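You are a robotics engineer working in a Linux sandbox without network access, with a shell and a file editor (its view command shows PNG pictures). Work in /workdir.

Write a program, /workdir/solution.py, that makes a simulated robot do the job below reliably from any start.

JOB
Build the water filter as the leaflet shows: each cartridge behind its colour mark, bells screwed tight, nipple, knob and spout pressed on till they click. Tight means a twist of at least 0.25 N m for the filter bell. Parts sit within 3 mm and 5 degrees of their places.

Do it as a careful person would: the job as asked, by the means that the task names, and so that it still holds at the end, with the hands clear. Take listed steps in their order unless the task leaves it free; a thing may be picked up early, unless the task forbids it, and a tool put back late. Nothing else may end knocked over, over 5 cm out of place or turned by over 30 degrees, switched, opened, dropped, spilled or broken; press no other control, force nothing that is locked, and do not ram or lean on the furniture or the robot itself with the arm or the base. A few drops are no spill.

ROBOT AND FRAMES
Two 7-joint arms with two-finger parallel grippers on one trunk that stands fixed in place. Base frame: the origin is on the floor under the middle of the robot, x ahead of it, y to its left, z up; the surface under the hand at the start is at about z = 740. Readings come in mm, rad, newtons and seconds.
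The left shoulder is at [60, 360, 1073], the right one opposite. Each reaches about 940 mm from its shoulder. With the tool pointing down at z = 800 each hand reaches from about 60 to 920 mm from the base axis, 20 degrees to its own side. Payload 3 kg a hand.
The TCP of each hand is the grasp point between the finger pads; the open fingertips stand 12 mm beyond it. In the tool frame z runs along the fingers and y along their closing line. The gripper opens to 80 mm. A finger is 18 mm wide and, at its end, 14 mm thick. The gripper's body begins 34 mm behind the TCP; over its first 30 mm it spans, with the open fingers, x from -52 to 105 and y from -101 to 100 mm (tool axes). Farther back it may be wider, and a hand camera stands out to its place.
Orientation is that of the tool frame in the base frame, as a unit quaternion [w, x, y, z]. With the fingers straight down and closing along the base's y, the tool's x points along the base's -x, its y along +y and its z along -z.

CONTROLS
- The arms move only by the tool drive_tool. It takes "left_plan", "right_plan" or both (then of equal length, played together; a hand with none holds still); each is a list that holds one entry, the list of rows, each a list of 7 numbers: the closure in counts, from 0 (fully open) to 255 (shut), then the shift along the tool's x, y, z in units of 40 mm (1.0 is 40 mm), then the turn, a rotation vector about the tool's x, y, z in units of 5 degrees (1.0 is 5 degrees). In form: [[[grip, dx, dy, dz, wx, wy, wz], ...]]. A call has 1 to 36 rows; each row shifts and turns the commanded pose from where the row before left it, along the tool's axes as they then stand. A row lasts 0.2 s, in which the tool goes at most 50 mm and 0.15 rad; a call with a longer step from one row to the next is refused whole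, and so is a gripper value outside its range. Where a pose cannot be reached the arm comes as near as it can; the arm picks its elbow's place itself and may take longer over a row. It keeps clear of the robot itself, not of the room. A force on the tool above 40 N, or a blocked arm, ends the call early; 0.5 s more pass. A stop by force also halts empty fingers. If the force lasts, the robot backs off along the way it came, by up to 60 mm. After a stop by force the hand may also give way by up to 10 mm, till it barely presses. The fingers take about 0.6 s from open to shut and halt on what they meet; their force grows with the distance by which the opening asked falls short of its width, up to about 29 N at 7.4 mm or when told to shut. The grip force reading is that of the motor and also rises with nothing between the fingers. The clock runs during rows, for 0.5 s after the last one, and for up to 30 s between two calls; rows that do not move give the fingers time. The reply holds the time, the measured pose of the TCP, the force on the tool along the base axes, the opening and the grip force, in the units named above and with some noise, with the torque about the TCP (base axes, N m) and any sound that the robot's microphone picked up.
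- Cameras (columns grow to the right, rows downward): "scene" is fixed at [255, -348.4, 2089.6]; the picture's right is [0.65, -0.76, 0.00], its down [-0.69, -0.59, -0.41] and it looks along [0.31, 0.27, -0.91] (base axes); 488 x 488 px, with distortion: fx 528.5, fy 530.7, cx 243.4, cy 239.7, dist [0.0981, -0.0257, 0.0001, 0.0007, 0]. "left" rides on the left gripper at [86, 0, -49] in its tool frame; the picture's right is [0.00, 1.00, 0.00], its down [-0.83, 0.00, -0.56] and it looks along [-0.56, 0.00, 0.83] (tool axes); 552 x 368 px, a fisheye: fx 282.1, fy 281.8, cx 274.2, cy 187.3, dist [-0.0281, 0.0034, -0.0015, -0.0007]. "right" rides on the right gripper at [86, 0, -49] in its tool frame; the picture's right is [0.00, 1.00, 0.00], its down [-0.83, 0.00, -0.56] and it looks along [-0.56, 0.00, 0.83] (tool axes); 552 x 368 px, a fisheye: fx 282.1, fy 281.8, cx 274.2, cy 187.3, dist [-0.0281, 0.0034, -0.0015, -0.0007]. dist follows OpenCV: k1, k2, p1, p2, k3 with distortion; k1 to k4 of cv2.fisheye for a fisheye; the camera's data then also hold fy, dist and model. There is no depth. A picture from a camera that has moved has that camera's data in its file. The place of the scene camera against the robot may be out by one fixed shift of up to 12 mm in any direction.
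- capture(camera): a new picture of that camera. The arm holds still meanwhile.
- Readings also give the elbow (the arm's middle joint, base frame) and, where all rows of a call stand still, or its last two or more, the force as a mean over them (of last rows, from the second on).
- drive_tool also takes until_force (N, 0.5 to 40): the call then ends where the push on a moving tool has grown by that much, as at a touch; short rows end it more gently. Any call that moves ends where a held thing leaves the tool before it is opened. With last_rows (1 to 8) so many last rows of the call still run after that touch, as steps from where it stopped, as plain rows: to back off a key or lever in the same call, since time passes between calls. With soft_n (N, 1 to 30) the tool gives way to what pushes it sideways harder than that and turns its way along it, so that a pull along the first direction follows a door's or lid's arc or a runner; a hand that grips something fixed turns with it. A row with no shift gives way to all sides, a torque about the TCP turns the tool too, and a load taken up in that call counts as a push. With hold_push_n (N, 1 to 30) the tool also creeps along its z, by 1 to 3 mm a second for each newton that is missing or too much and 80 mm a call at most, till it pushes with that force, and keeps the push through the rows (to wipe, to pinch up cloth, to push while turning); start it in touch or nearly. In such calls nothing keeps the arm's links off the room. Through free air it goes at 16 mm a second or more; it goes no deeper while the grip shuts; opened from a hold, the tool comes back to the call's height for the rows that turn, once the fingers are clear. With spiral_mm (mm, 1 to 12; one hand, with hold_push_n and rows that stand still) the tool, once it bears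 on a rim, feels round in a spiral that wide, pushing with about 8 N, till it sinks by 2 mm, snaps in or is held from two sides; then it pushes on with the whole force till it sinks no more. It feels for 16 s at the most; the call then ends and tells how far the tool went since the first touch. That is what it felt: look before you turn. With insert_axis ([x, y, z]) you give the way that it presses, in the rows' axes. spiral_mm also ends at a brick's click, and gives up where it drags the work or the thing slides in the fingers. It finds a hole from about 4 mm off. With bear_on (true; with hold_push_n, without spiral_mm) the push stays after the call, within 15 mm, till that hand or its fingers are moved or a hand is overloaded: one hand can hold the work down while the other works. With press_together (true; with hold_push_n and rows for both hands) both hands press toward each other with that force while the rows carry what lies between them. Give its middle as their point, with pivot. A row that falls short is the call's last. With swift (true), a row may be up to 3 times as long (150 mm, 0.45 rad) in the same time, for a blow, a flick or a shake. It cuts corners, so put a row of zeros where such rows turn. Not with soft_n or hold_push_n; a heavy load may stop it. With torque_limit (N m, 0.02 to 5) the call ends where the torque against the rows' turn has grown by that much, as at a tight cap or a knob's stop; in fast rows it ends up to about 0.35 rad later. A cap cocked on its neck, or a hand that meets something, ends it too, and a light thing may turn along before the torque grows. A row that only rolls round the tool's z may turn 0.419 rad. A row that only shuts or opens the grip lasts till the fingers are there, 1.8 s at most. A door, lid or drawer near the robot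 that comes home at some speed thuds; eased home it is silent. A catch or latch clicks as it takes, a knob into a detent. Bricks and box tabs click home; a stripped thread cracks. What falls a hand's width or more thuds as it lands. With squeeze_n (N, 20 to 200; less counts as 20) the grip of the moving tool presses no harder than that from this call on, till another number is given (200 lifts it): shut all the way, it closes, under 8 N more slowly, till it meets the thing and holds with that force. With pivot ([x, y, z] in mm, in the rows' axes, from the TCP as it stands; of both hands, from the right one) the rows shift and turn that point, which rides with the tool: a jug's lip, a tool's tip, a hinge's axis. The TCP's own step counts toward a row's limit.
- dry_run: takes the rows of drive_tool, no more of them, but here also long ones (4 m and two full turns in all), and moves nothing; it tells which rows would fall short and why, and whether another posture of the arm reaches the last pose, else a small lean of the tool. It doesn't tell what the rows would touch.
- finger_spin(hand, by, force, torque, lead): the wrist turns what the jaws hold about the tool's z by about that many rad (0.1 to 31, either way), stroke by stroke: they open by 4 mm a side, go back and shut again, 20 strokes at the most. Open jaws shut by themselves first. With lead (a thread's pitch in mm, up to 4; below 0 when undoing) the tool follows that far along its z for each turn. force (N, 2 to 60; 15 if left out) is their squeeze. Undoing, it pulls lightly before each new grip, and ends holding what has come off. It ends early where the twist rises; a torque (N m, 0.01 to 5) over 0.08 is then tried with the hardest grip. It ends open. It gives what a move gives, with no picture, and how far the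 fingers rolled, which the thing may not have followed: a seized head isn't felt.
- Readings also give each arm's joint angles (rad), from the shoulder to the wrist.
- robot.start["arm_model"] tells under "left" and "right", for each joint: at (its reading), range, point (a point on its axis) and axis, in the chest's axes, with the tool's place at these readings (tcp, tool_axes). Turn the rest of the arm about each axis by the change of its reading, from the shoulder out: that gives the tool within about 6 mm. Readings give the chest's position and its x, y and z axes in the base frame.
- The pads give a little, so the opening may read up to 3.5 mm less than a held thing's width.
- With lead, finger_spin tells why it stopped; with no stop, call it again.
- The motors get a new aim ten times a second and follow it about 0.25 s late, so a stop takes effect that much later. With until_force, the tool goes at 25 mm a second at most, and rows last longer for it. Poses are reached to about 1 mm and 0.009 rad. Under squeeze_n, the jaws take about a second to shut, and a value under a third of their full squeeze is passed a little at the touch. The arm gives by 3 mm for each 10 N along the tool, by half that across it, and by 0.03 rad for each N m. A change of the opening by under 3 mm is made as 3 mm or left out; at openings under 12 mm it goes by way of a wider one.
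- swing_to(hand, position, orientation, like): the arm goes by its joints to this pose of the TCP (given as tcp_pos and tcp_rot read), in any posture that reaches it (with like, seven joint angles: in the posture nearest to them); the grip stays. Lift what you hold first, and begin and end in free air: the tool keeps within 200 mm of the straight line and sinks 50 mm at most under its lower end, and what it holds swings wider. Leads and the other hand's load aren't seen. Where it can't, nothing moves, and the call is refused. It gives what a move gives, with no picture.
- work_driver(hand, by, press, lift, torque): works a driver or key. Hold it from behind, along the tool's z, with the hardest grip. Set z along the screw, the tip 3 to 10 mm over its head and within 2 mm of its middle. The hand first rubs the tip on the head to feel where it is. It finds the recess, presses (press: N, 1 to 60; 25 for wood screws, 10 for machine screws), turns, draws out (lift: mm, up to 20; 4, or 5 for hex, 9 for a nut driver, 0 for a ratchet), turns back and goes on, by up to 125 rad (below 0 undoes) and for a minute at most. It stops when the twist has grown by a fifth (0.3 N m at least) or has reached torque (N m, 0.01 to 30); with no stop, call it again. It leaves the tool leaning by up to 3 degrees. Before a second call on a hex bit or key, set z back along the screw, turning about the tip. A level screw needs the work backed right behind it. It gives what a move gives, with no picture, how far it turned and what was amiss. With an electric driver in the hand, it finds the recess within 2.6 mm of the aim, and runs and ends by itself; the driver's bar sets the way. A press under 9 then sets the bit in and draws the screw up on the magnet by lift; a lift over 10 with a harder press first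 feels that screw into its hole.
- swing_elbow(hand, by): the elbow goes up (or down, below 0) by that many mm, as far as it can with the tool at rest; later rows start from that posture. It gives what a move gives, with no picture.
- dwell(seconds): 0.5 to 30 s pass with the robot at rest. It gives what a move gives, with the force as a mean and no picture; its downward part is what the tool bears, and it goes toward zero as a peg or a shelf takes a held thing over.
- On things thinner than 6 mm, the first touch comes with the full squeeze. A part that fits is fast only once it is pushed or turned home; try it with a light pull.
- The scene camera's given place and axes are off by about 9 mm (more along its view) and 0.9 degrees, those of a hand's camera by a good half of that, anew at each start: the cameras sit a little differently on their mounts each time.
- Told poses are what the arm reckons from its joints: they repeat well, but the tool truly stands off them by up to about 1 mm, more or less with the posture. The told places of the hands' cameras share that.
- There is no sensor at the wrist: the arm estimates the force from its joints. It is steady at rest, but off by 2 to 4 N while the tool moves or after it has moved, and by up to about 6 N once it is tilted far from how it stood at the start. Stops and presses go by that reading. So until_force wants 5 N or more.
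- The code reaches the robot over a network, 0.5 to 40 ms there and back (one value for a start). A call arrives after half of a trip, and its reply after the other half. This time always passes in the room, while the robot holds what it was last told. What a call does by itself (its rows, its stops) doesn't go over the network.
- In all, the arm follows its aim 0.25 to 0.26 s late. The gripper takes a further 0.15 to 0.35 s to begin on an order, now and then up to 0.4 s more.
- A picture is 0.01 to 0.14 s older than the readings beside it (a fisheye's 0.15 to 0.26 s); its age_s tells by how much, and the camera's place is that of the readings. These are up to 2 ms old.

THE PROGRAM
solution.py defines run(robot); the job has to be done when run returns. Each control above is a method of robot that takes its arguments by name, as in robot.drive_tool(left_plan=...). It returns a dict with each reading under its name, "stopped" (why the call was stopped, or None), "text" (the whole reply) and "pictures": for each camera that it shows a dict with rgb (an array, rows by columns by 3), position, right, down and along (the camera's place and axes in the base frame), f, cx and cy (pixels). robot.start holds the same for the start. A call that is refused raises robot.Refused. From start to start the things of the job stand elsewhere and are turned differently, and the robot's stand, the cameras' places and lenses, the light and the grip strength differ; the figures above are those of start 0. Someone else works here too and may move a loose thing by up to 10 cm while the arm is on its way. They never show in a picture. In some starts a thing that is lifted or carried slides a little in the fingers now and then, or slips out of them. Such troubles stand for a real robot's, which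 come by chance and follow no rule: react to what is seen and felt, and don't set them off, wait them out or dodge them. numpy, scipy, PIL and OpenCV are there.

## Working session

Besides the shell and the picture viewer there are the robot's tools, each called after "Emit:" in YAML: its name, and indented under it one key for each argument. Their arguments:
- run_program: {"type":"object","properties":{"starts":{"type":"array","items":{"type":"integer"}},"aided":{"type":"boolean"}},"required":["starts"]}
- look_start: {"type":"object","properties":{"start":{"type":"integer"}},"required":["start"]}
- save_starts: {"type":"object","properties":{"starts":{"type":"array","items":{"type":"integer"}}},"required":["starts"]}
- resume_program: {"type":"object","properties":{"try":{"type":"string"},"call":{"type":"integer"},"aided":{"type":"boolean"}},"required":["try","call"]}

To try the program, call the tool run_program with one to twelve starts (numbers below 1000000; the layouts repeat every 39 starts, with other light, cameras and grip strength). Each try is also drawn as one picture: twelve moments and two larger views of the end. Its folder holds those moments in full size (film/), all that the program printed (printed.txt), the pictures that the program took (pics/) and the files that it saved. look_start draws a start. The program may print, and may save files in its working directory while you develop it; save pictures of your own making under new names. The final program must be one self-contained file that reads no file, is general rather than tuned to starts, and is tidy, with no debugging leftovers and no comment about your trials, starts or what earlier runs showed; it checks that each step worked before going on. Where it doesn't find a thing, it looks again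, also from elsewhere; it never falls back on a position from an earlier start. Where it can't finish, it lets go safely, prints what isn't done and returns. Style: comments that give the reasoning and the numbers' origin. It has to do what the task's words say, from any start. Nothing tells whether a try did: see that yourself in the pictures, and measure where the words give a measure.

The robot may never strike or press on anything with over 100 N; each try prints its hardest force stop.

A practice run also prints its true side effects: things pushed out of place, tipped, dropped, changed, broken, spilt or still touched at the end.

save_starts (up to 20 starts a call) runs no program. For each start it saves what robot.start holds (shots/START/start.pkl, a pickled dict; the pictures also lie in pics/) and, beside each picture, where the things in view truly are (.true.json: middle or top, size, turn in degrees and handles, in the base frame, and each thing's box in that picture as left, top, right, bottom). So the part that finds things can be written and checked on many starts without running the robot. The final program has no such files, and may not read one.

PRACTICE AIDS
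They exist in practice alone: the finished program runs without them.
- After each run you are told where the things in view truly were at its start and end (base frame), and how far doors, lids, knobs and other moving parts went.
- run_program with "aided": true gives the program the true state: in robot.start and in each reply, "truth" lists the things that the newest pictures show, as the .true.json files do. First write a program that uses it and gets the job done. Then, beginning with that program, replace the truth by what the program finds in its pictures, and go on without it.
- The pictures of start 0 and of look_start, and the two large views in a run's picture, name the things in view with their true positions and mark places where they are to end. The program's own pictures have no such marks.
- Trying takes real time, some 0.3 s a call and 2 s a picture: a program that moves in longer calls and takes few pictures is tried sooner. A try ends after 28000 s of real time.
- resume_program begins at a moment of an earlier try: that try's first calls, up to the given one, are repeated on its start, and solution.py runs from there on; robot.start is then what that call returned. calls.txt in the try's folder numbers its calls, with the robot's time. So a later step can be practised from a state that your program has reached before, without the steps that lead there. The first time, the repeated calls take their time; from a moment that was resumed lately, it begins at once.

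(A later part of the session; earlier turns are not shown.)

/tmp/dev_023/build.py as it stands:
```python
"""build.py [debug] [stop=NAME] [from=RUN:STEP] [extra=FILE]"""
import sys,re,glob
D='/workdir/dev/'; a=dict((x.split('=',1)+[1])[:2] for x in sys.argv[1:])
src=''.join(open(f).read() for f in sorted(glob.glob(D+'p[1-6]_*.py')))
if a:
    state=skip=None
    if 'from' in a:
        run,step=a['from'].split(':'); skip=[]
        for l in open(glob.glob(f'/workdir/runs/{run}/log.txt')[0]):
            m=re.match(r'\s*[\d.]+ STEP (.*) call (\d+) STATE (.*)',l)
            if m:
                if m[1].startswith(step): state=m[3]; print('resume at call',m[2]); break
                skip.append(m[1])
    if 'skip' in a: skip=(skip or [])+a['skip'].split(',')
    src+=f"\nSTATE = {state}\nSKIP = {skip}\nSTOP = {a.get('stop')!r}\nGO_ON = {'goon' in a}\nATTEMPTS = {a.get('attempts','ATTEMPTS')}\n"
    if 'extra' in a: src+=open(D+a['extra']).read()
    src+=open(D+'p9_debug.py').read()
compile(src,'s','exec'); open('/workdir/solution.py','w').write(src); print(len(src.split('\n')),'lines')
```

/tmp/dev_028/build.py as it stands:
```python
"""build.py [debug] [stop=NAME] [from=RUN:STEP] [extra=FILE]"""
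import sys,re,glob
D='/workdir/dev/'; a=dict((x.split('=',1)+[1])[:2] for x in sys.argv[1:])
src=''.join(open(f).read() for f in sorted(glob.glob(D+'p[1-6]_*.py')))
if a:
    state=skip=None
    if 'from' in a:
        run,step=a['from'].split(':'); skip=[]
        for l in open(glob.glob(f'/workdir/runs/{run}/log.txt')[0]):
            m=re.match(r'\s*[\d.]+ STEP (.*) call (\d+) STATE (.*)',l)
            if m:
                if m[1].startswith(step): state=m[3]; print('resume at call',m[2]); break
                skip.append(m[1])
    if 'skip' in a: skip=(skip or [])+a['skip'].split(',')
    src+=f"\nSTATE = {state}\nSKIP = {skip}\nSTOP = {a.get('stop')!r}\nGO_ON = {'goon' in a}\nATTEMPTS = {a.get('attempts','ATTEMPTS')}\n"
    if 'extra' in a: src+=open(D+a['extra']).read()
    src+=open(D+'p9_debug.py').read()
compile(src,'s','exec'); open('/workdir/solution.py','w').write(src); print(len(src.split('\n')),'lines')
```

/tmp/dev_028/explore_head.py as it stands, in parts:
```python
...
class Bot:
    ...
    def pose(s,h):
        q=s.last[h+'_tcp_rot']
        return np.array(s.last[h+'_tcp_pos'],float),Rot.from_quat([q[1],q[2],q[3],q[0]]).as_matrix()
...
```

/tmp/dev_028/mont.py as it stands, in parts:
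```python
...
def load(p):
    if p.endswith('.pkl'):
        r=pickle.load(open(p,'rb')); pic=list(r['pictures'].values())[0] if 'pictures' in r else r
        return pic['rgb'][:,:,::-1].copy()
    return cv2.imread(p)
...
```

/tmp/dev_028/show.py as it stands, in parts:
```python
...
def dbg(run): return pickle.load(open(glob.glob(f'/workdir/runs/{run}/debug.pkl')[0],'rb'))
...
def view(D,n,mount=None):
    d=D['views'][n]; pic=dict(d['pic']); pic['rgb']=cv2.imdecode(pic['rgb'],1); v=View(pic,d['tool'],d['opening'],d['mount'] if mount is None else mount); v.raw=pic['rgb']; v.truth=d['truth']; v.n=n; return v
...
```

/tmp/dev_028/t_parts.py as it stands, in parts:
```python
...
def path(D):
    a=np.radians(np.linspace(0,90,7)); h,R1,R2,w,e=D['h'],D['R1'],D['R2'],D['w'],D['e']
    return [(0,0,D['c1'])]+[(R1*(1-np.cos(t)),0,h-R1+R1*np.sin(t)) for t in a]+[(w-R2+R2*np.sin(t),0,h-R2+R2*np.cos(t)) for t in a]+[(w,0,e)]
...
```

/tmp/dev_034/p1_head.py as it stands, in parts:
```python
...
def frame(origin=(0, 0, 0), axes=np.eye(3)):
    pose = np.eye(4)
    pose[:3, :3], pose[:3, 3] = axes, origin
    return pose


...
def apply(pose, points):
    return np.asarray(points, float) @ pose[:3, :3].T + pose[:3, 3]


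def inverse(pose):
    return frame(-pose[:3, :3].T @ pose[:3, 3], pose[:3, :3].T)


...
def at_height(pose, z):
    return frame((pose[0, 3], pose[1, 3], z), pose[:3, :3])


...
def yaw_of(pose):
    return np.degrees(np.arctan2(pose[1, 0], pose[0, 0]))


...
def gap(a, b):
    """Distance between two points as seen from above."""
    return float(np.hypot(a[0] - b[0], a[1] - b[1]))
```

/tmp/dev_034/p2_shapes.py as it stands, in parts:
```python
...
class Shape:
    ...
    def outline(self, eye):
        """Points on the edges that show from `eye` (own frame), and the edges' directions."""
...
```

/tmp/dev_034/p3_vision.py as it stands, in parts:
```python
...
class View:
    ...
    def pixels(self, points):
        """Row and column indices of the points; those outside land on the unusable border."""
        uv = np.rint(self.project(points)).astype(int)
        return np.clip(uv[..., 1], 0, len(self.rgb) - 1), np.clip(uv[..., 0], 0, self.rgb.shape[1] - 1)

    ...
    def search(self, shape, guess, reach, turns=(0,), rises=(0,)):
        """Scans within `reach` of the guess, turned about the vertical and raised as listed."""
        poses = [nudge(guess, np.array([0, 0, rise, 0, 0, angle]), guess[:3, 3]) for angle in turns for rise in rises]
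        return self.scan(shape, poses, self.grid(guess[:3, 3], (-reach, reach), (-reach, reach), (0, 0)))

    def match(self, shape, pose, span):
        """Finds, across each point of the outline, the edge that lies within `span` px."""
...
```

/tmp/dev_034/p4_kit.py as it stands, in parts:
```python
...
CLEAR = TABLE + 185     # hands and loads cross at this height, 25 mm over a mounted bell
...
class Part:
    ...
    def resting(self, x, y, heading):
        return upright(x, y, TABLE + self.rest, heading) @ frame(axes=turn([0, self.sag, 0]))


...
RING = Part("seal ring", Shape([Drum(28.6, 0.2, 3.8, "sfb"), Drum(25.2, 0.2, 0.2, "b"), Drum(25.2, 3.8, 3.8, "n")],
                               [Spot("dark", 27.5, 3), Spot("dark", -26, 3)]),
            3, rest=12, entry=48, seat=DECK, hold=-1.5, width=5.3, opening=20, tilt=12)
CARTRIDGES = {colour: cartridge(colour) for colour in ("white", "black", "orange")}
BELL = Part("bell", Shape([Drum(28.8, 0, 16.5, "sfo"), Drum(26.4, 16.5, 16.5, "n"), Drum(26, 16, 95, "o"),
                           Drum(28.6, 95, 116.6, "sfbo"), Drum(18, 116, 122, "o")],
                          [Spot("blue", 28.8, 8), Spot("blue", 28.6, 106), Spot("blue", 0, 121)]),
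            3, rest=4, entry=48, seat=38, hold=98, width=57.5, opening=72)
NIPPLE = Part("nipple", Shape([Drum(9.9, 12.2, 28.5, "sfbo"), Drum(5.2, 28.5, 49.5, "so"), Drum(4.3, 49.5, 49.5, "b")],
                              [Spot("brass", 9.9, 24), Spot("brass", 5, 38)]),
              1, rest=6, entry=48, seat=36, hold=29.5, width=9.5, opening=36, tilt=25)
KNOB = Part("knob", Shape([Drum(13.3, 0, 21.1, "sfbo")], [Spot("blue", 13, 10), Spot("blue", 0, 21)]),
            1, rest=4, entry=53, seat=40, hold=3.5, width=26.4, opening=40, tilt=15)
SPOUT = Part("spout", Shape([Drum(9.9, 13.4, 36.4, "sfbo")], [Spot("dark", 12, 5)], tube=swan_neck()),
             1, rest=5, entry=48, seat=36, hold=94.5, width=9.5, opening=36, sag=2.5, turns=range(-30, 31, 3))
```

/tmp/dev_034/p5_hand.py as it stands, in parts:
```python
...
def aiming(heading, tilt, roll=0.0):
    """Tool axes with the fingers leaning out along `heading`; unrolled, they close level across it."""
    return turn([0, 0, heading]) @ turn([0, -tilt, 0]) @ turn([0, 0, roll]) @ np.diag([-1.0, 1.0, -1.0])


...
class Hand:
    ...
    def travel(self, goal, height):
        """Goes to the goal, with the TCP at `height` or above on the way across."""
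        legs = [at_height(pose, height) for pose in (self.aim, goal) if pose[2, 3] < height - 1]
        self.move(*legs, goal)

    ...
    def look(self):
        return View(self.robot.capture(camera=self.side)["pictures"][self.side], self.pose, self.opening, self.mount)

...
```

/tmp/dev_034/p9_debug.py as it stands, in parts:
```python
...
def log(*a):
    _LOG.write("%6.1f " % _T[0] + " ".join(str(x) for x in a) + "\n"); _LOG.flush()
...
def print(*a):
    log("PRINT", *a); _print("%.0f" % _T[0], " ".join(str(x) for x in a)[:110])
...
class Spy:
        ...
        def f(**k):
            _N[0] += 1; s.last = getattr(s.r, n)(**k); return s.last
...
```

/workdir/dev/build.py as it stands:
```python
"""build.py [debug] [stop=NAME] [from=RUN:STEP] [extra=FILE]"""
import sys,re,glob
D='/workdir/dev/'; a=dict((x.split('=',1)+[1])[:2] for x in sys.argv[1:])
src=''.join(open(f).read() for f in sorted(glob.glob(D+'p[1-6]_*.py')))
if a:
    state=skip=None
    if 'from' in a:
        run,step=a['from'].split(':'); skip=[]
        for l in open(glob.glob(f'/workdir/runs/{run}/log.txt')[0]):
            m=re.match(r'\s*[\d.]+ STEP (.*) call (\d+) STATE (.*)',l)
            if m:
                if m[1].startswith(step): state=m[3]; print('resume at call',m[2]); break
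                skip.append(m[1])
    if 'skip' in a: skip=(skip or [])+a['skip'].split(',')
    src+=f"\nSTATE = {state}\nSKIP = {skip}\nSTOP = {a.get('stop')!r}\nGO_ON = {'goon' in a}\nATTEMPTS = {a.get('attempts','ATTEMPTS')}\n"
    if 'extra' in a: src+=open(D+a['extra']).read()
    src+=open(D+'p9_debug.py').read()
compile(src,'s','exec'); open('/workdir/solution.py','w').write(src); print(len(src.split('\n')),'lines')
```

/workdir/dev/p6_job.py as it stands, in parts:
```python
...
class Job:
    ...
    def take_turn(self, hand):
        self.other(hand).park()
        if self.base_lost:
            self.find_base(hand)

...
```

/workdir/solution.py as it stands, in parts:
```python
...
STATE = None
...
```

View /workdir/v/a.png

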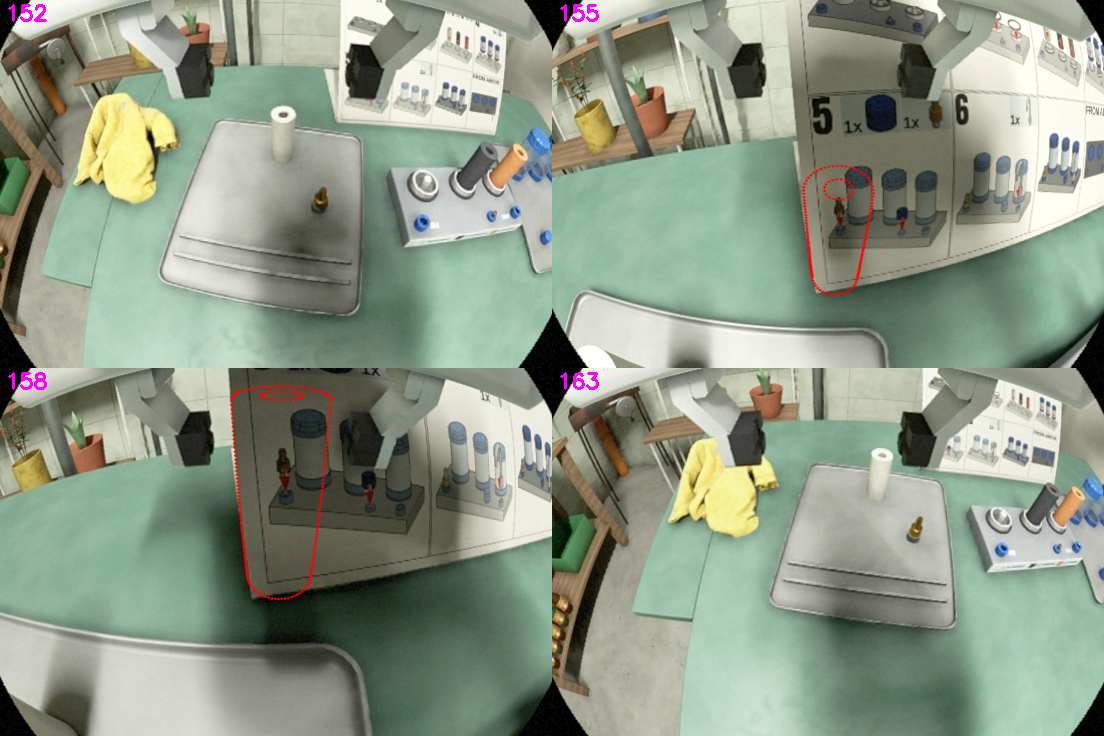

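```bash
cd /workdir && cat dev/tools.py | head -40; nproc; cat > dev/t_ghost.py <<'E'
import sys; sys.path.insert(0,'/workdir/dev')
from show import *
import re, ast
from multiprocessing import Pool
KIT={'left':[RING,*CARTRIDGES.values(),NIPPLE],'right':[BELL,KNOB,SPOUT]}
TN={'seal ring':'seal ring','white cartridge':'sediment cartridge','black cartridge':'carbon cartridge','orange cartridge':'ceramic cartridge','nipple':'hose nipple','bell':'filter bell','knob':'tap knob','spout':'swan spout'}
def one(run):
    D=dbg(run); out=[]
    steps=[(int(m[2]),m[1],ast.literal_eval(m[3])) for l in open(f'/workdir/runs/{run}/log.txt') if (m:=re.match(r'\s*[\d.]+ STEP (.*) call (\d+) STATE (.*)',l))]
    fitted={f['n'] for f in D['fits'] if f['name']=='base'}
    for n,d in D['views'].items():
        if n in fitted or abs(d['tool'][2,3]-1060)>3: continue
        st=[s for s in steps if s[0]<=n][-1]
        if len(st[2]['trays'])<2: continue
        base=np.array(st[2]['base']); tray=np.array(st[2]['trays'][0 if d['side']=='left' else 1]); v=view(D,n)
        for part in KIT[d['side']]:
            guess=part.resting(*tray[:2],yaw_of(base))
            T=[t for t in d['truth'] if t['name']==TN[part.name]]
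            left=part.count-sum(m[0]==part.name for m in st[2]['mounted'])
            for hit in v.search(part.shape,guess,230,part.turns)[:8]:
                x,y,_=apply(inverse(base),hit.pose[:3,3])
                if abs(x)<145 and abs(y)<75 or gap(hit.pose[:3,3],v.eye)<0.6*part.height: continue
                c=apply(hit.pose,(29,0,0) if part is SPOUT else (0,0,0))
                true=any(gap(c,t['centre'])<10 for t in T)
                P=v.outline(part.shape,hit.pose)[0]; us=v.usable[v.pixels(apply(hit.pose,P))].mean()
                out.append(dict(run=run,n=n,part=part.name,score=hit.score,true=true,us=us,left=left,rel=(x+(320 if d['side']=='left' else -320),y-10),step=st[1]))
    return out
if __name__=='__main__':
    runs=[g.split('/')[-1] for p in sys.argv[1:] for g in sorted(glob.glob(f'/workdir/runs/{p}*'))]
    with Pool(4) as p: R=sum(p.map(one,runs,1),[])
    pickle.dump(R,open('/tmp/ghost.pkl','wb'))
E
time python3 dev/t_ghost.py 034 028 027
```

```text
import pickle,json,sys,time
src=''.join(open(f'/workdir/dev/{n}.py').read() for n in ('p1_head','p2_shapes','p3_vision','p4_kit')); exec(src)
np.set_printoptions(suppress=True,precision=2,linewidth=200)
def load(path,mount=np.eye(4),hand=None):
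    r=pickle.load(open('/workdir/runs/'+path+'.pkl','rb')); h,pic=list(r['pictures'].items())[0]; rd=r.get('read')
    if rd is None:
        A=np.array([pic['right'],pic['down'],pic['along']]).T@np.array([[0,1,0],[-.829,0,-.559],[-.559,0,.829]]); Q=Rotation.from_matrix(A); q=Q.as_quat(); rd={h+'_tcp_rot':[q[3],*q[:3]],h+'_tcp_pos':pic['position']-Q.apply([86,0,-49]),h+'_opening':80}
    q=rd[h+'_tcp_rot']
    v=View(pic,frame(rd[h+'_tcp_pos'],Rotation.from_quat([*q[1:],q[0]]).as_matrix()),rd[h+'_opening'],mount); v.raw=pic['rgb']; v.truth=r.get('truth'); v.name=path; return v
def draw(v,items,sc=2,box=None,gam=.75):
    im=(255*(v.raw[:,:,::-1]/255.)**gam).astype(np.uint8); im[v.usable==0]=im[v.usable==0]//2+np.uint8([40,0,40])
    im=cv2.resize(im,None,fx=sc,fy=sc,interpolation=cv2.INTER_CUBIC); allp=[]
    for shape,pose in items:
        P,_,n=v.outline(shape,pose); uv=(v.project(apply(pose,P))+.5)*sc-.5; allp.append(uv)
        for u,w in uv: cv2.circle(im,(int(round(u*8)),int(round(w*8))),6,(0,0,255),-1,cv2.LINE_AA,3)
    if box:
        uv=np.vstack(allp); c=(uv.min(0)+uv.max(0))/2 if len(uv) else np.array(im.shape[1::-1])/2; im=cv2.getRectSubPix(im,box,(float(int(c[0])),float(int(c[1]))))
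    return np.ascontiguousarray(im[::-1,::-1])
def grid(ims,cols,out='/workdir/v/a.png'):
    ims=list(ims)
    while len(ims)%cols: ims.append(ims[0]*0)
    cv2.imwrite(out,np.vstack([np.hstack(ims[i:i+cols]) for i in range(0,len(ims),cols)]))
def mshow(m): return np.r_[m[:3,3],Rotation.from_matrix(m[:3,:3]).as_rotvec(degrees=True)]
from scipy.spatial import cKDTree
def dimstep(build,D,keys,items,span=1.5,sig=1.0):
    """one Gauss-Newton step on dimensions; items = [(view,pose)]"""
    S=build(D); M=[v.match(S,p,span) for v,p in items]
    def res(D):
        S=build(D); o=[]
        for (v,p),m in zip(items,M):
            P,n=v.outline(S,p); uv=v.project(apply(p,P)); u0=v.project(apply(p,m.points))
            if not len(u0): continue
            i=cKDTree(np.hstack([uv,3*n])).query(np.hstack([u0,3*m.normals]))[1]
            o.append(((uv[i]-m.found)*n[i]).sum(1))
        return np.concatenate(o)
    w=np.concatenate([m.weights for m in M]); r=res(D); J=np.stack([np.clip((res({**D,k:D[k]+.1})-r)/.1,-8,8) for k in keys],1); x=np.zeros(len(keys))
    for _ in range(6):
        t=w/np.sqrt(1+((r+J@x)/.4)**2); x=-np.linalg.lstsq(np.vstack([J*t[:,None],np.eye(len(keys))/sig]),np.r_[r*t,np.zeros(len(keys))],rcond=None)[0]
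    return {**D,**{k:round(float(D[k]+d),2) for k,d in zip(keys,x)}},np.median(np.abs(r[w>.3]))
2
real	9m15.678s
user	18m13.940s
sys	0m0.604s
```

```bash
cd /workdir && cat > /tmp/g.py <<'E'
import pickle,numpy as np
np.set_printoptions(suppress=True,precision=2,linewidth=200)
R=pickle.load(open('/tmp/ghost.pkl','rb'))
for p in sorted({r['part'] for r in R}):
    t=[r for r in R if r['part']==p and r['true'] and r['left']]; f=[r for r in R if r['part']==p and not r['true'] and r['left']]
    ts=np.sort([r['score'] for r in t]); print(p,'true n',len(t),ts[:8],'med %.2f'%np.median(ts),'usable min',np.sort([r['us'] for r in t])[:4])
    rel=np.array([r['rel'] for r in t]); print('    true rel x',rel[:,0].min().round(),rel[:,0].max().round(),'y',rel[:,1].min().round(),rel[:,1].max().round())
    for r in sorted(f,key=lambda r:-r['score'])[:6]: print('    false %.2f us %.2f'%(r['score'],r['us']),np.round(r['rel']),r['run'],r['n'],r['step'])
E
python3 /tmp/g.py
cat > /tmp/s.py <<'E'
import sys; sys.path.insert(0,'/workdir/dev')
from show import *
S={}
for run in [g.split('/')[-1] for p in ('034','028','027') for g in sorted(glob.glob(f'/workdir/runs/{p}*'))]:
    D=dbg(run)
    for f in D['fits']:
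        if f['name']=='base' or f['expected'] is not None: continue
        v=D['views'][f['n']]; c=apply(f['pose'],(29,0,0) if f['name']=='spout' else (0,0,0))
        if f['pose'][2,3]>760 or v['tool'][2,3]>1040: continue
        hold={'ring':0,'cartridge':69,'bell':98,'nipple':29.5,'knob':3.5,'spout':94.5}[f['name']]
        high=v['tool'][2,3]-f['pose'][2,3]-hold>50
        true=any(f['name'] in t['name'] and gap(t['centre'],c)<6 for t in v['truth'])
        S.setdefault((f['name'],high,true),[]).append(f['score'])
for k in sorted(S): s=np.sort(S[k]); print(k,len(s),s[:8],'med %.2f'%np.median(s))
E
python3 /tmp/s.py
```

```text
bell true n 220 [0.78 0.78 0.78 0.78 0.79 0.79 0.79 0.79] med 0.83 usable min [0.75 0.76 0.77 0.79]
    true rel x -117.0 106.0 y 50.0 138.0
    false 0.54 us 0.51 [-123.  206.] 034_start1061 178 setting on bell 1
    false 0.53 us 0.58 [-127.  175.] 028_start1043 173 setting on bell 1
    false 0.53 us 0.41 [-98. 200.] 028_start1050 268 setting on bell 3
    false 0.51 us 0.47 [138. 157.] 027_start1032 177 setting on bell 1
    false 0.50 us 0.53 [-126.  197.] 028_start1044 174 setting on bell 1
    false 0.50 us 0.65 [-118.  150.] 028_start1048 174 setting on bell 1
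black cartridge true n 181 [0.88 0.89 0.89 0.89 0.89 0.89 0.89 0.89] med 0.91 usable min [0.58 0.85 0.85 0.85]
    true rel x 61.0 124.0 y 60.0 131.0
    false 0.66 us 0.43 [ 67. 139.] 028_start1045 58 seal ring 2
    false 0.61 us 0.61 [132. 142.] 034_start1064 113 cartridge 3
    false 0.61 us 0.67 [111. 128.] 028_start1042 86 seal ring 1
    false 0.60 us 0.63 [138. 171.] 034_start1061 85 seal ring 1
    false 0.58 us 0.76 [109. 123.] 028_start1042 58 seal ring 2
    false 0.57 us 0.63 [139. 172.] 034_start1061 117 cartridge 3
knob true n 151 [0.7  0.71 0.72 0.72 0.72 0.72 0.73 0.73] med 0.78 usable min [1. 1. 1. 1.]
    true rel x -97.0 -37.0 y -145.0 -20.0
    false 0.65 us 0.55 [-128.  212.] 034_start1063 175 setting on bell 1
    false 0.64 us 0.50 [ 19. 197.] 027_start1039 217 setting on bell 2
    false 0.61 us 0.59 [ 36. 211.] 034_start1053 275 setting on bell 3
    false 0.56 us 0.59 [-117.  212.] 028_start1050 268 setting on bell 3
    false 0.55 us 0.50 [-168.  189.] 028_start1052 175 setting on bell 1
    false 0.53 us 0.50 [-163.  192.] 034_start1058 173 setting on bell 1
nipple true n 253 [0.5  0.52 0.52 0.53 0.54 0.54 0.54 0.54] med 0.70 usable min [1. 1. 1. 1.]
    true rel x 46.0 87.0 y -32.0 52.0
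    false 0.60 us 1.00 [ 54. -25.] 027_start1031 112 cartridge 3
    false 0.56 us 0.65 [-192.  144.] 034_start1055 163 cartridge 1
    false 0.54 us 0.41 [-120.  159.] 034_start1054 86 seal ring 1
    false 0.54 us 0.44 [-123.  159.] 034_start1054 58 seal ring 2
    false 0.54 us 1.00 [-79.  74.] 034_start1054 58 seal ring 2
    false 0.53 us 1.00 [-215.  170.] 027_start1035 58 seal ring 2
orange cartridge true n 144 [0.84 0.85 0.85 0.85 0.85 0.85 0.86 0.86] med 0.88 usable min [0.47 0.52 0.55 0.55]
    true rel x -115.0 -43.0 y 77.0 180.0
    false 0.74 us 0.52 [-58. 172.] 034_start1064 58 seal ring 2
    false 0.73 us 0.49 [-64. 141.] 034_start1058 58 seal ring 2
    false 0.71 us 0.48 [-67. 179.] 027_start1040 86 seal ring 1
    false 0.67 us 0.48 [-66. 178.] 027_start1040 58 seal ring 2
    false 0.67 us 0.60 [-53. 186.] 028_start1044 86 seal ring 1
    false 0.63 us 0.72 [-72. 149.] 027_start1030 86 seal ring 1
seal ring true n 216 [0.67 0.69 0.71 0.71 0.72 0.72 0.72 0.72] med 0.82 usable min [1. 1. 1. 1.]
    true rel x -113.0 87.0 y -125.0 2.0
    false 0.72 us 0.90 [-91. 231.] 027_start1030 58 seal ring 2
    false 0.70 us 0.92 [-86. 221.] 027_start1038 86 seal ring 1
    false 0.70 us 0.90 [-89. 229.] 027_start1030 86 seal ring 1
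    false 0.69 us 0.80 [-85. 222.] 027_start1038 58 seal ring 2
    false 0.68 us 0.78 [-100.  186.] 034_start1063 86 seal ring 1
    false 0.68 us 0.85 [-100.  184.] 034_start1063 58 seal ring 2
spout true n 189 [0.26 0.3  0.33 0.56 0.58 0.59 0.61 0.61] med 0.72 usable min [1. 1. 1. 1.]
    true rel x -5.0 39.0 y -96.0 -18.0
    false 0.49 us 1.00 [-61. 164.] 027_start1035 181 setting on bell 1
    false 0.49 us 1.00 [-82. 166.] 028_start1046 179 setting on bell 1
    false 0.48 us 1.00 [-60. 165.] 027_start1035 213 setting on bell 2
    false 0.48 us 1.00 [-79. 160.] 028_start1046 209 setting on bell 2
    false 0.48 us 1.00 [-83. 166.] 028_start1046 239 setting on bell 3
    false 0.48 us 1.00 [-97. 183.] 034_start1062 212 setting on bell 2
white cartridge true n 218 [0.46 0.48 0.49 0.49 0.5  0.5  0.5  0.5 ] med 0.58 usable min [0.63 0.63 0.69 0.78]
    true rel x -25.0 40.0 y 73.0 155.0
    false 0.61 us 0.58 [-188.  174.] 028_start1042 30 seal ring 3
    false 0.57 us 1.00 [ -31. -155.] 034_start1054 30 seal ring 3
    false 0.56 us 0.56 [-198.  171.] 027_start1038 30 seal ring 3
    false 0.56 us 1.00 [ -33. -152.] 034_start1054 58 seal ring 2
    false 0.55 us 0.47 [140. 226.] 028_start1049 112 cartridge 3
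    false 0.54 us 0.44 [117. 190.] 028_start1043 85 seal ring 1
('bell', np.False_, True) 111 [0.74 0.75 0.75 0.75 0.75 0.75 0.76 0.76] med 0.80
('bell', np.True_, True) 111 [0.76 0.76 0.76 0.77 0.77 0.77 0.77 0.77] med 0.80
('cartridge', np.False_, False) 1 [0.28] med 0.28
('cartridge', np.False_, True) 109 [0.72 0.73 0.74 0.75 0.75 0.75 0.75 0.75] med 0.81
('cartridge', np.True_, False) 1 [0.26] med 0.26
('cartridge', np.True_, True) 109 [0.7  0.72 0.72 0.72 0.72 0.74 0.75 0.75] med 0.84
('knob', np.False_, False) 2 [-0.06  0.36] med 0.15
('knob', np.False_, True) 36 [0.63 0.81 0.87 0.87 0.88 0.88 0.89 0.89] med 0.91
('knob', np.True_, True) 38 [0.85 0.87 0.87 0.87 0.87 0.87 0.87 0.87] med 0.88
('nipple', np.False_, True) 36 [0.67 0.68 0.68 0.69 0.69 0.69 0.69 0.7 ] med 0.73
('nipple', np.True_, True) 36 [0.57 0.6  0.61 0.61 0.62 0.63 0.64 0.64] med 0.68
('ring', np.True_, True) 108 [0.29 0.35 0.38 0.39 0.39 0.39 0.4  0.4 ] med 0.54
('spout', np.False_, True) 36 [0.8  0.8  0.81 0.81 0.81 0.81 0.81 0.82] med 0.83
('spout', np.True_, True) 36 [0.74 0.75 0.76 0.76 0.77 0.77 0.77 0.77] med 0.79
```

```bash
cd /workdir && cat > dev/x_views.py <<'E'
_steps0 = Job.steps
def steps(self):
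    s = list(_steps0(self))
    yield from s[:2]
    def many():
        for hand in (self.left, self.right):
            self.take_turn(hand)
            for back, aside in ((110, 0), (180, 80), (150, -80), (40, 0), (200, 0)):
                hand.travel(at_height(frame(self.trays[hand] + (-back, aside, 0), aiming(0, 0)), 1060), CLEAR + 15)
                hand.look()
    yield "views", many
Job.steps = steps
E
python3 dev/build.py debug extra=x_views.py
```

```text
1199 lines
```

Emit:
run_program:
  starts: [1055,1042,1038,1030,1054,1049,1063,1035,1061,1031]
  aided: true

```text
start 1055: the program ran to its end; ended at 66 s after 50 calls; force stops 0; side effects: none; picture: runs/035_start1055/film.png
truly, at the start (base frame, mm): filter base middle [671.0, 21.0, 769.0], turned -89.0 degrees; seal ring middle [607.0, 451.0, 754.0], turned -100.0 degrees; sediment cartridge middle [777.0, 333.0, 792.0], turned -100.0 degrees; seal ring middle [592.0, 364.0, 754.0], turned -100.0 degrees; carbon cartridge middle [762.0, 246.0, 792.0], turned -100.0 degrees; seal ring middle [577.0, 277.0, 754.0], turned -100.0 degrees; ceramic cartridge middle [792.0, 419.0, 792.0], turned -100.0 degrees; filter bell middle [752.0, -200.0, 804.0], turned -92.0 degrees; filter bell middle [748.0, -288.0, 804.0], turned -92.0 degrees; filter bell middle [745.0, -375.0, 804.0], turned -92.0 degrees; hose nipple middle [677.0, 279.0, 770.0], turned -100.0 degrees; swan spout middle [591.0, -333.0, 817.0], turned -2.0 degrees; tap knob middle [576.0, -211.0, 755.0], turned -92.0 degrees; aluminium tray middle [688.0, 348.0, 749.0], turned -100.0 degrees; baking tray middle [663.0, -284.0, 749.0], turned -92.0 degrees
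truly, at the end (base frame, mm): filter base middle [671.0, 21.0, 769.0], turned -89.0 degrees; seal ring middle [607.0, 451.0, 754.0], turned -100.0 degrees; sediment cartridge middle [777.0, 333.0, 792.0], turned -100.0 degrees; seal ring middle [592.0, 364.0, 754.0], turned -100.0 degrees; carbon cartridge middle [762.0, 246.0, 792.0], turned -100.0 degrees; seal ring middle [577.0, 277.0, 754.0], turned -100.0 degrees; ceramic cartridge middle [792.0, 419.0, 792.0], turned -100.0 degrees; filter bell middle [752.0, -200.0, 804.0], turned -92.0 degrees; filter bell middle [748.0, -288.0, 804.0], turned -92.0 degrees; filter bell middle [745.0, -375.0, 804.0], turned -92.0 degrees; hose nipple middle [677.0, 279.0, 770.0], turned -100.0 degrees; swan spout middle [591.0, -333.0, 817.0], turned -2.0 degrees; tap knob middle [576.0, -211.0, 755.0], turned -92.0 degrees; baking tray middle [663.0, -284.0, 749.0], turned -92.0 degrees; aluminium tray middle [688.0, 348.0, 749.0], turned -100.0 degrees
65 The filter is built.
end 66 s, 50 calls

start 1042: the program ran to its end; ended at 66 s after 50 calls; force stops 0; side effects: none; picture: runs/035_start1042/film.png
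truly, at the start (base frame, mm): filter base middle [646.0, -25.0, 769.0], turned -87.0 degrees; seal ring middle [583.0, 403.0, 754.0], turned -99.0 degrees; sediment cartridge middle [756.0, 287.0, 792.0], turned -99.0 degrees; seal ring middle [570.0, 316.0, 754.0], turned -99.0 degrees; carbon cartridge middle [742.0, 200.0, 792.0], turned -99.0 degrees; seal ring middle [556.0, 229.0, 754.0], turned -99.0 degrees; ceramic cartridge middle [769.0, 374.0, 792.0], turned -99.0 degrees; filter bell middle [765.0, -263.0, 804.0], turned -93.0 degrees; filter bell middle [761.0, -351.0, 804.0], turned -93.0 degrees; filter bell middle [756.0, -439.0, 804.0], turned -93.0 degrees; hose nipple middle [656.0, 232.0, 770.0], turned -99.0 degrees; swan spout middle [603.0, -394.0, 817.0], turned -3.0 degrees; tap knob middle [590.0, -272.0, 755.0], turned -93.0 degrees; aluminium tray middle [667.0, 301.0, 749.0], turned -99.0 degrees; baking tray middle [676.0, -346.0, 749.0], turned -93.0 degrees
truly, at the end (base frame, mm): filter base middle [646.0, -25.0, 769.0], turned -87.0 degrees; seal ring middle [583.0, 403.0, 754.0], turned -99.0 degrees; sediment cartridge middle [756.0, 287.0, 792.0], turned -99.0 degrees; seal ring middle [570.0, 316.0, 754.0], turned -99.0 degrees; carbon cartridge middle [742.0, 200.0, 792.0], turned -99.0 degrees; seal ring middle [556.0, 229.0, 754.0], turned -99.0 degrees; ceramic cartridge middle [769.0, 374.0, 792.0], turned -99.0 degrees; filter bell middle [765.0, -263.0, 804.0], turned -93.0 degrees; filter bell middle [761.0, -351.0, 804.0], turned -93.0 degrees; filter bell middle [756.0, -439.0, 804.0], turned -93.0 degrees; hose nipple middle [656.0, 232.0, 770.0], turned -99.0 degrees; swan spout middle [603.0, -394.0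, 817.0], turned -3.0 degrees; tap knob middle [590.0, -272.0, 755.0], turned -93.0 degrees; aluminium tray middle [667.0, 301.0, 749.0], turned -99.0 degrees; baking tray middle [676.0, -346.0, 749.0], turned -93.0 degrees
65 The filter is built.
end 66 s, 50 calls

start 1038: the program ran to its end; ended at 68 s after 50 calls; force stops 0; side effects: none; picture: runs/035_start1038/film.png
truly, at the start (base frame, mm): filter base middle [723.0, -76.0, 769.0], turned -87.0 degrees; seal ring middle [641.0, 347.0, 754.0], turned -98.0 degrees; sediment cartridge middle [814.0, 233.0, 792.0], turned -98.0 degrees; seal ring middle [628.0, 260.0, 754.0], turned -98.0 degrees; carbon cartridge middle [801.0, 146.0, 792.0], turned -98.0 degrees; seal ring middle [615.0, 173.0, 754.0], turned -98.0 degrees; ceramic cartridge middle [827.0, 320.0, 792.0], turned -98.0 degrees; filter bell middle [820.0, -304.0, 804.0], turned -95.0 degrees; filter bell middle [813.0, -392.0, 804.0], turned -95.0 degrees; filter bell middle [806.0, -480.0, 804.0], turned -95.0 degrees; hose nipple middle [715.0, 176.0, 770.0], turned -98.0 degrees; swan spout middle [654.0, -431.0, 817.0], turned -5.0 degrees; tap knob middle [644.0, -308.0, 755.0], turned -95.0 degrees; baking tray middle [728.0, -385.0, 749.0], turned -95.0 degrees; aluminium tray middle [725.0, 246.0, 749.0], turned -98.0 degrees
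truly, at the end (base frame, mm): filter base middle [723.0, -76.0, 769.0], turned -87.0 degrees; seal ring middle [641.0, 347.0, 754.0], turned -98.0 degrees; sediment cartridge middle [814.0, 233.0, 792.0], turned -98.0 degrees; seal ring middle [628.0, 260.0, 754.0], turned -98.0 degrees; carbon cartridge middle [801.0, 146.0, 792.0], turned -98.0 degrees; seal ring middle [615.0, 173.0, 754.0], turned -98.0 degrees; ceramic cartridge middle [827.0, 320.0, 792.0], turned -98.0 degrees; filter bell middle [820.0, -304.0, 804.0], turned -95.0 degrees; filter bell middle [813.0, -392.0, 804.0], turned -95.0 degrees; filter bell middle [806.0, -480.0, 804.0], turned -95.0 degrees; hose nipple middle [715.0, 176.0, 770.0], turned -98.0 degrees; swan spout middle [654.0, -431.0, 817.0], turned -5.0 degrees; tap knob middle [644.0, -308.0, 755.0], turned -95.0 degrees; baking tray middle [728.0, -385.0, 749.0], turned -95.0 degrees; aluminium tray middle [725.0, 246.0, 749.0], turned -98.0 degrees
67 The filter is built.
end 68 s, 50 calls

start 1030: the program ran to its end; ended at 66 s after 50 calls; force stops 0; side effects: none; picture: runs/035_start1030/film.png
truly, at the start (base frame, mm): filter base middle [649.0, -25.0, 769.0], turned -91.0 degrees; seal ring middle [602.0, 393.0, 754.0], turned -100.0 degrees; sediment cartridge middle [773.0, 275.0, 792.0], turned -100.0 degrees; seal ring middle [587.0, 306.0, 754.0], turned -100.0 degrees; carbon cartridge middle [758.0, 188.0, 792.0], turned -100.0 degrees; seal ring middle [573.0, 219.0, 754.0], turned -100.0 degrees; ceramic cartridge middle [787.0, 361.0, 792.0], turned -100.0 degrees; filter bell middle [742.0, -246.0, 804.0], turned -86.0 degrees; filter bell middle [748.0, -334.0,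 804.0], turned -86.0 degrees; filter bell middle [754.0, -421.0, 804.0], turned -86.0 degrees; hose nipple middle [672.0, 221.0, 770.0], turned -100.0 degrees; swan spout middle [597.0, -396.0, 817.0], turned 4.0 degrees; tap knob middle [569.0, -276.0, 755.0], turned -86.0 degrees; aluminium tray middle [684.0, 290.0, 749.0], turned -100.0 degrees; baking tray middle [663.0, -340.0, 749.0], turned -86.0 degrees
truly, at the end (base frame, mm): filter base middle [649.0, -25.0, 769.0], turned -91.0 degrees; seal ring middle [602.0, 393.0, 754.0], turned -100.0 degrees; sediment cartridge middle [773.0, 275.0, 792.0], turned -100.0 degrees; seal ring middle [587.0, 306.0, 754.0], turned -100.0 degrees; carbon cartridge middle [758.0, 188.0, 792.0], turned -100.0 degrees; seal ring middle [573.0, 219.0, 754.0], turned -100.0 degrees; ceramic cartridge middle [787.0, 361.0, 792.0], turned -100.0 degrees; filter bell middle [742.0, -246.0, 804.0], turned -86.0 degrees; filter bell middle [748.0, -334.0, 804.0], turned -86.0 degrees; filter bell middle [754.0, -421.0, 804.0], turned -86.0 degrees; hose nipple middle [672.0, 221.0, 770.0], turned -100.0 degrees; swan spout middle [597.0, -396.0, 817.0], turned 4.0 degrees; tap knob middle [569.0, -276.0, 755.0], turned -86.0 degrees; baking tray middle [663.0, -340.0, 749.0], turned -86.0 degrees; aluminium tray middle [684.0, 290.0, 749.0], turned -100.0 degrees
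64 The filter is built.
end 66 s, 50 calls

start 1054: the program ran to its end; ended at 65 s after 50 calls; force stops 0; side effects: none; picture: runs/035_start1054/film.png
truly, at the start (base frame, mm): filter base middle [648.0, -26.0, 769.0], turned -96.0 degrees; seal ring middle [593.0, 399.0, 754.0], turned -98.0 degrees; sediment cartridge middle [767.0, 286.0, 792.0], turned -98.0 degrees; seal ring middle [581.0, 312.0, 754.0], turned -98.0 degrees; carbon cartridge middle [755.0, 199.0, 792.0], turned -98.0 degrees; seal ring middle [569.0, 224.0, 754.0], turned -98.0 degrees; ceramic cartridge middle [779.0, 373.0, 792.0], turned -98.0 degrees; filter bell middle [771.0, -263.0, 804.0], turned -95.0 degrees; filter bell middle [763.0, -351.0, 804.0], turned -95.0 degrees; filter bell middle [756.0, -439.0, 804.0], turned -95.0 degrees; hose nipple middle [668.0, 229.0, 770.0], turned -98.0 degrees; swan spout middle [604.0, -389.0, 817.0], turned -5.0 degrees; tap knob middle [595.0, -266.0, 755.0], turned -95.0 degrees; baking tray middle [678.0, -344.0, 749.0], turned -95.0 degrees; aluminium tray middle [678.0, 298.0, 749.0], turned -98.0 degrees; filter leaflet middle [958.0, -26.0, 873.0], turned -90.0 degrees
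truly, at the end (base frame, mm): filter base middle [648.0, -26.0, 769.0], turned -96.0 degrees; seal ring middle [593.0, 399.0, 754.0], turned -98.0 degrees; sediment cartridge middle [767.0, 286.0, 792.0], turned -98.0 degrees; seal ring middle [581.0, 312.0, 754.0], turned -98.0 degrees; carbon cartridge middle [755.0, 199.0, 792.0], turned -98.0 degrees; seal ring middle [569.0, 224.0, 754.0], turned -98.0 degrees; ceramic cartridge middle [779.0, 373.0, 792.0], turned -98.0 degrees; filter bell middle [771.0, -263.0, 804.0], turned -95.0 degrees; filter bell middle [763.0, -351.0, 804.0], turned -95.0 degrees; filter bell middle [756.0, -439.0, 804.0], turned -95.0 degrees; hose nipple middle [668.0, 229.0, 770.0], turned -98.0 degrees; swan spout middle [604.0, -389.0, 817.0], turned -5.0 degrees; tap knob middle [595.0, -266.0, 755.0], turned -95.0 degrees; baking tray middle [678.0, -344.0, 749.0], turned -95.0 degrees; aluminium tray middle [678.0, 298.0, 749.0], turned -98.0 degrees
64 The filter is built.
end 65 s, 50 calls

start 1049: the program ran to its end; ended at 68 s after 50 calls; force stops 0; side effects: none; picture: runs/035_start1049/film.png
truly, at the start (base frame, mm): filter base middle [710.0, 30.0, 769.0], turned -90.0 degrees; seal ring middle [642.0, 440.0, 754.0], turned -98.0 degrees; sediment cartridge middle [817.0, 327.0, 792.0], turned -98.0 degrees; seal ring middle [630.0, 352.0, 754.0], turned -98.0 degrees; carbon cartridge middle [805.0, 240.0, 792.0], turned -98.0 degrees; seal ring middle [619.0, 265.0, 754.0], turned -98.0 degrees; ceramic cartridge middle [828.0, 415.0, 792.0], turned -98.0 degrees; filter bell middle [809.0, -215.0, 804.0], turned -96.0 degrees; filter bell middle [799.0, -303.0, 804.0],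 turned -96.0 degrees; filter bell middle [790.0, -390.0, 804.0], turned -96.0 degrees; hose nipple middle [718.0, 270.0, 770.0], turned -98.0 degrees; swan spout middle [640.0, -338.0, 817.0], turned -6.0 degrees; tap knob middle [633.0, -214.0, 755.0], turned -96.0 degrees; aluminium tray middle [727.0, 339.0, 749.0], turned -98.0 degrees; baking tray middle [715.0, -294.0, 749.0], turned -96.0 degrees
truly, at the end (base frame, mm): filter base middle [710.0, 30.0, 769.0], turned -90.0 degrees; seal ring middle [642.0, 440.0, 754.0], turned -98.0 degrees; sediment cartridge middle [817.0, 327.0, 792.0], turned -98.0 degrees; seal ring middle [630.0, 352.0, 754.0], turned -98.0 degrees; carbon cartridge middle [805.0, 240.0, 792.0], turned -98.0 degrees; seal ring middle [619.0, 265.0, 754.0], turned -98.0 degrees; ceramic cartridge middle [828.0, 415.0, 792.0], turned -98.0 degrees; filter bell middle [809.0, -215.0, 804.0], turned -96.0 degrees; filter bell middle [799.0, -303.0, 804.0], turned -96.0 degrees; filter bell middle [790.0, -390.0, 804.0], turned -96.0 degrees; hose nipple middle [718.0, 270.0, 770.0], turned -98.0 degrees; swan spout middle [640.0, -338.0, 817.0], turned -6.0 degrees; tap knob middle [633.0, -214.0, 755.0], turned -96.0 degrees; aluminium tray middle [727.0, 339.0, 749.0], turned -98.0 degrees; baking tray middle [715.0, -294.0, 749.0], turned -96.0 degrees
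67 The filter is built.
end 68 s, 50 calls

start 1063: the program ran to its end; ended at 70 s after 50 calls; force stops 0; side effects: none; picture: runs/035_start1063/film.png
truly, at the start (base frame, mm): filter base middle [660.0, -128.0, 769.0], turned -91.0 degrees; seal ring middle [585.0, 294.0, 754.0], turned -99.0 degrees; sediment cartridge middle [758.0, 178.0, 792.0], turned -99.0 degrees; seal ring middle [572.0, 207.0, 754.0], turned -99.0 degrees; carbon cartridge middle [744.0, 91.0, 792.0], turned -99.0 degrees; seal ring middle [558.0, 120.0, 754.0], turned -99.0 degrees; ceramic cartridge middle [771.0, 265.0, 792.0], turned -99.0 degrees; filter bell middle [757.0, -340.0, 804.0], turned -90.0 degrees; filter bell middle [757.0, -428.0, 804.0], turned -90.0 degrees; filter bell middle [757.0, -516.0, 804.0], turned -90.0 degrees; hose nipple middle [658.0, 123.0, 770.0], turned -99.0 degrees; swan spout middle [601.0, -480.0, 817.0], turned 0.0 degrees; tap knob middle [582.0, -358.0, 755.0], turned -90.0 degrees; aluminium tray middle [669.0, 192.0, 749.0], turned -99.0 degrees; baking tray middle [672.0, -428.0, 749.0], turned -90.0 degrees
truly, at the end (base frame, mm): filter base middle [660.0, -128.0, 769.0], turned -91.0 degrees; seal ring middle [585.0, 294.0, 754.0], turned -99.0 degrees; sediment cartridge middle [758.0, 178.0, 792.0], turned -99.0 degrees; seal ring middle [572.0, 207.0, 754.0], turned -99.0 degrees; carbon cartridge middle [744.0, 91.0, 792.0], turned -99.0 degrees; seal ring middle [558.0, 120.0, 754.0], turned -99.0 degrees; ceramic cartridge middle [771.0, 265.0, 792.0], turned -99.0 degrees; filter bell middle [757.0, -340.0, 804.0], turned -90.0 degrees; filter bell middle [757.0, -428.0, 804.0],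 turned -90.0 degrees; filter bell middle [757.0, -516.0, 804.0], turned -90.0 degrees; hose nipple middle [658.0, 123.0, 770.0], turned -99.0 degrees; swan spout middle [601.0, -480.0, 817.0], turned 0.0 degrees; tap knob middle [582.0, -358.0, 755.0], turned -90.0 degrees; baking tray middle [672.0, -428.0, 749.0], turned -90.0 degrees; aluminium tray middle [669.0, 192.0, 749.0], turned -99.0 degrees
68 The filter is built.
end 70 s, 50 calls

start 1035: the program ran to its end; ended at 68 s after 50 calls; force stops 0; side effects: none; picture: runs/035_start1035/film.png
truly, at the start (base frame, mm): filter base middle [711.0, 26.0, 769.0], turned -86.0 degrees; seal ring middle [662.0, 441.0, 754.0], turned -102.0 degrees; sediment cartridge middle [828.0, 315.0, 792.0], turned -102.0 degrees; seal ring middle [644.0, 354.0, 754.0], turned -102.0 degrees; carbon cartridge middle [810.0, 229.0, 792.0], turned -102.0 degrees; seal ring middle [626.0, 268.0, 754.0], turned -102.0 degrees; ceramic cartridge middle [846.0, 401.0, 792.0], turned -102.0 degrees; filter bell middle [820.0, -198.0, 804.0], turned -92.0 degrees; filter bell middle [818.0, -286.0, 804.0], turned -92.0 degrees; filter bell middle [815.0, -374.0, 804.0], turned -92.0 degrees; hose nipple middle [725.0, 266.0, 770.0], turned -102.0 degrees; swan spout middle [661.0, -332.0, 817.0], turned -2.0 degrees; tap knob middle [645.0, -210.0, 755.0], turned -92.0 degrees; aluminium tray middle [740.0, 334.0, 749.0], turned -102.0 degrees; baking tray middle [733.0, -283.0, 749.0], turned -92.0 degrees
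truly, at the end (base frame, mm): filter base middle [711.0, 26.0, 769.0], turned -86.0 degrees; seal ring middle [662.0, 441.0, 754.0], turned -102.0 degrees; sediment cartridge middle [828.0, 315.0, 792.0], turned -102.0 degrees; seal ring middle [644.0, 354.0, 754.0], turned -102.0 degrees; carbon cartridge middle [810.0, 229.0, 792.0], turned -102.0 degrees; seal ring middle [626.0, 268.0, 754.0], turned -102.0 degrees; ceramic cartridge middle [846.0, 401.0, 792.0], turned -102.0 degrees; filter bell middle [820.0, -198.0, 804.0], turned -92.0 degrees; filter bell middle [818.0, -286.0, 804.0], turned -92.0 degrees; filter bell middle [815.0, -374.0, 804.0], turned -92.0 degrees; hose nipple middle [725.0, 266.0, 770.0], turned -102.0 degrees; swan spout middle [661.0, -332.0, 817.0], turned -2.0 degrees; tap knob middle [645.0, -210.0, 755.0], turned -92.0 degrees; aluminium tray middle [740.0, 334.0, 749.0], turned -102.0 degrees; baking tray middle [733.0, -283.0, 749.0], turned -92.0 degrees
67 The filter is built.
end 68 s, 50 calls

start 1061: the program ran to its end; ended at 66 s after 49 calls; force stops 0; side effects: none; picture: runs/035_start1061/film.png
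truly, at the start (base frame, mm): filter base middle [682.0, 72.0, 769.0], turned -86.0 degrees; seal ring middle [662.0, 491.0, 754.0], turned -102.0 degrees; sediment cartridge middle [828.0, 365.0, 792.0], turned -102.0 degrees; seal ring middle [644.0, 404.0, 754.0], turned -102.0 degrees; carbon cartridge middle [810.0, 279.0, 792.0], turned -102.0 degrees; seal ring middle [626.0, 318.0, 754.0], turned -102.0 degrees; ceramic cartridge middle [846.0, 451.0, 792.0], turned -102.0 degrees; filter bell middle [810.0, -139.0, 804.0], turned -89.0 degrees; filter bell middle [811.0, -227.0, 804.0], turned -89.0 degrees; filter bell middle [813.0, -315.0, 804.0], turned -89.0 degrees; hose nipple middle [725.0, 316.0, 770.0], turned -102.0 degrees; swan spout middle [657.0, -281.0, 817.0], turned 1.0 degrees; tap knob middle [635.0, -160.0, 755.0], turned -89.0 degrees; aluminium tray middle [740.0, 384.0, 749.0], turned -102.0 degrees; baking tray middle [726.0, -228.0, 749.0], turned -89.0 degrees
truly, at the end (base frame, mm): filter base middle [682.0, 72.0, 769.0], turned -86.0 degrees; seal ring middle [662.0, 491.0, 754.0], turned -102.0 degrees; sediment cartridge middle [828.0, 365.0, 792.0], turned -102.0 degrees; seal ring middle [644.0, 404.0, 754.0], turned -102.0 degrees; carbon cartridge middle [810.0, 279.0, 792.0], turned -102.0 degrees; seal ring middle [626.0, 318.0, 754.0], turned -102.0 degrees; ceramic cartridge middle [846.0, 451.0, 792.0], turned -102.0 degrees; filter bell middle [810.0, -139.0, 804.0], turned -89.0 degrees; filter bell middle [811.0, -227.0, 804.0], turned -89.0 degrees; filter bell middle [813.0, -315.0, 804.0], turned -89.0 degrees; hose nipple middle [725.0, 316.0, 770.0], turned -102.0 degrees; swan spout middle [657.0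, -281.0, 817.0], turned 1.0 degrees; tap knob middle [635.0, -160.0, 755.0], turned -89.0 degrees; aluminium tray middle [740.0, 384.0, 749.0], turned -102.0 degrees; baking tray middle [726.0, -228.0, 749.0], turned -89.0 degrees
64 The filter is built.
end 66 s, 49 calls

start 1031: the program ran to its end; ended at 68 s after 50 calls; force stops 0; side effects: none; picture: runs/035_start1031/film.png
truly, at the start (base frame, mm): filter base middle [726.0, 22.0, 769.0], turned -94.0 degrees; seal ring middle [655.0, 451.0, 754.0], turned -96.0 degrees; sediment cartridge middle [833.0, 345.0, 792.0], turned -96.0 degrees; seal ring middle [646.0, 363.0, 754.0], turned -96.0 degrees; carbon cartridge middle [824.0, 257.0, 792.0], turned -96.0 degrees; seal ring middle [637.0, 276.0, 754.0], turned -96.0 degrees; ceramic cartridge middle [842.0, 432.0, 792.0], turned -96.0 degrees; filter bell middle [806.0, -196.0, 804.0], turned -86.0 degrees; filter bell middle [812.0, -284.0, 804.0], turned -86.0 degrees; filter bell middle [818.0, -372.0, 804.0], turned -86.0 degrees; hose nipple middle [737.0, 284.0, 770.0], turned -96.0 degrees; swan spout middle [661.0, -347.0, 817.0], turned 4.0 degrees; tap knob middle [632.0, -227.0, 755.0], turned -86.0 degrees; baking tray middle [727.0, -290.0, 749.0], turned -86.0 degrees; filter leaflet middle [1006.0, 16.0, 873.0], turned -90.0 degrees
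truly, at the end (base frame, mm): filter base middle [726.0, 22.0, 769.0], turned -94.0 degrees; seal ring middle [655.0, 451.0, 754.0], turned -96.0 degrees; sediment cartridge middle [833.0, 345.0, 792.0], turned -96.0 degrees; seal ring middle [646.0, 363.0, 754.0], turned -96.0 degrees; carbon cartridge middle [824.0, 257.0, 792.0], turned -96.0 degrees; seal ring middle [637.0, 276.0, 754.0], turned -96.0 degrees; ceramic cartridge middle [842.0, 432.0, 792.0], turned -96.0 degrees; filter bell middle [806.0, -196.0, 804.0], turned -86.0 degrees; filter bell middle [812.0, -284.0, 804.0], turned -86.0 degrees; filter bell middle [818.0, -372.0, 804.0], turned -86.0 degrees; hose nipple middle [737.0, 284.0, 770.0], turned -96.0 degrees; swan spout middle [661.0, -347.0, 817.0], turned 4.0 degrees; tap knob middle [632.0, -227.0, 755.0], turned -86.0 degrees; aluminium tray middle [743.0, 354.0, 749.0], turned -96.0 degrees; baking tray middle [727.0, -290.0, 749.0], turned -86.0 degrees
67 The filter is built.
end 68 s, 50 calls
```

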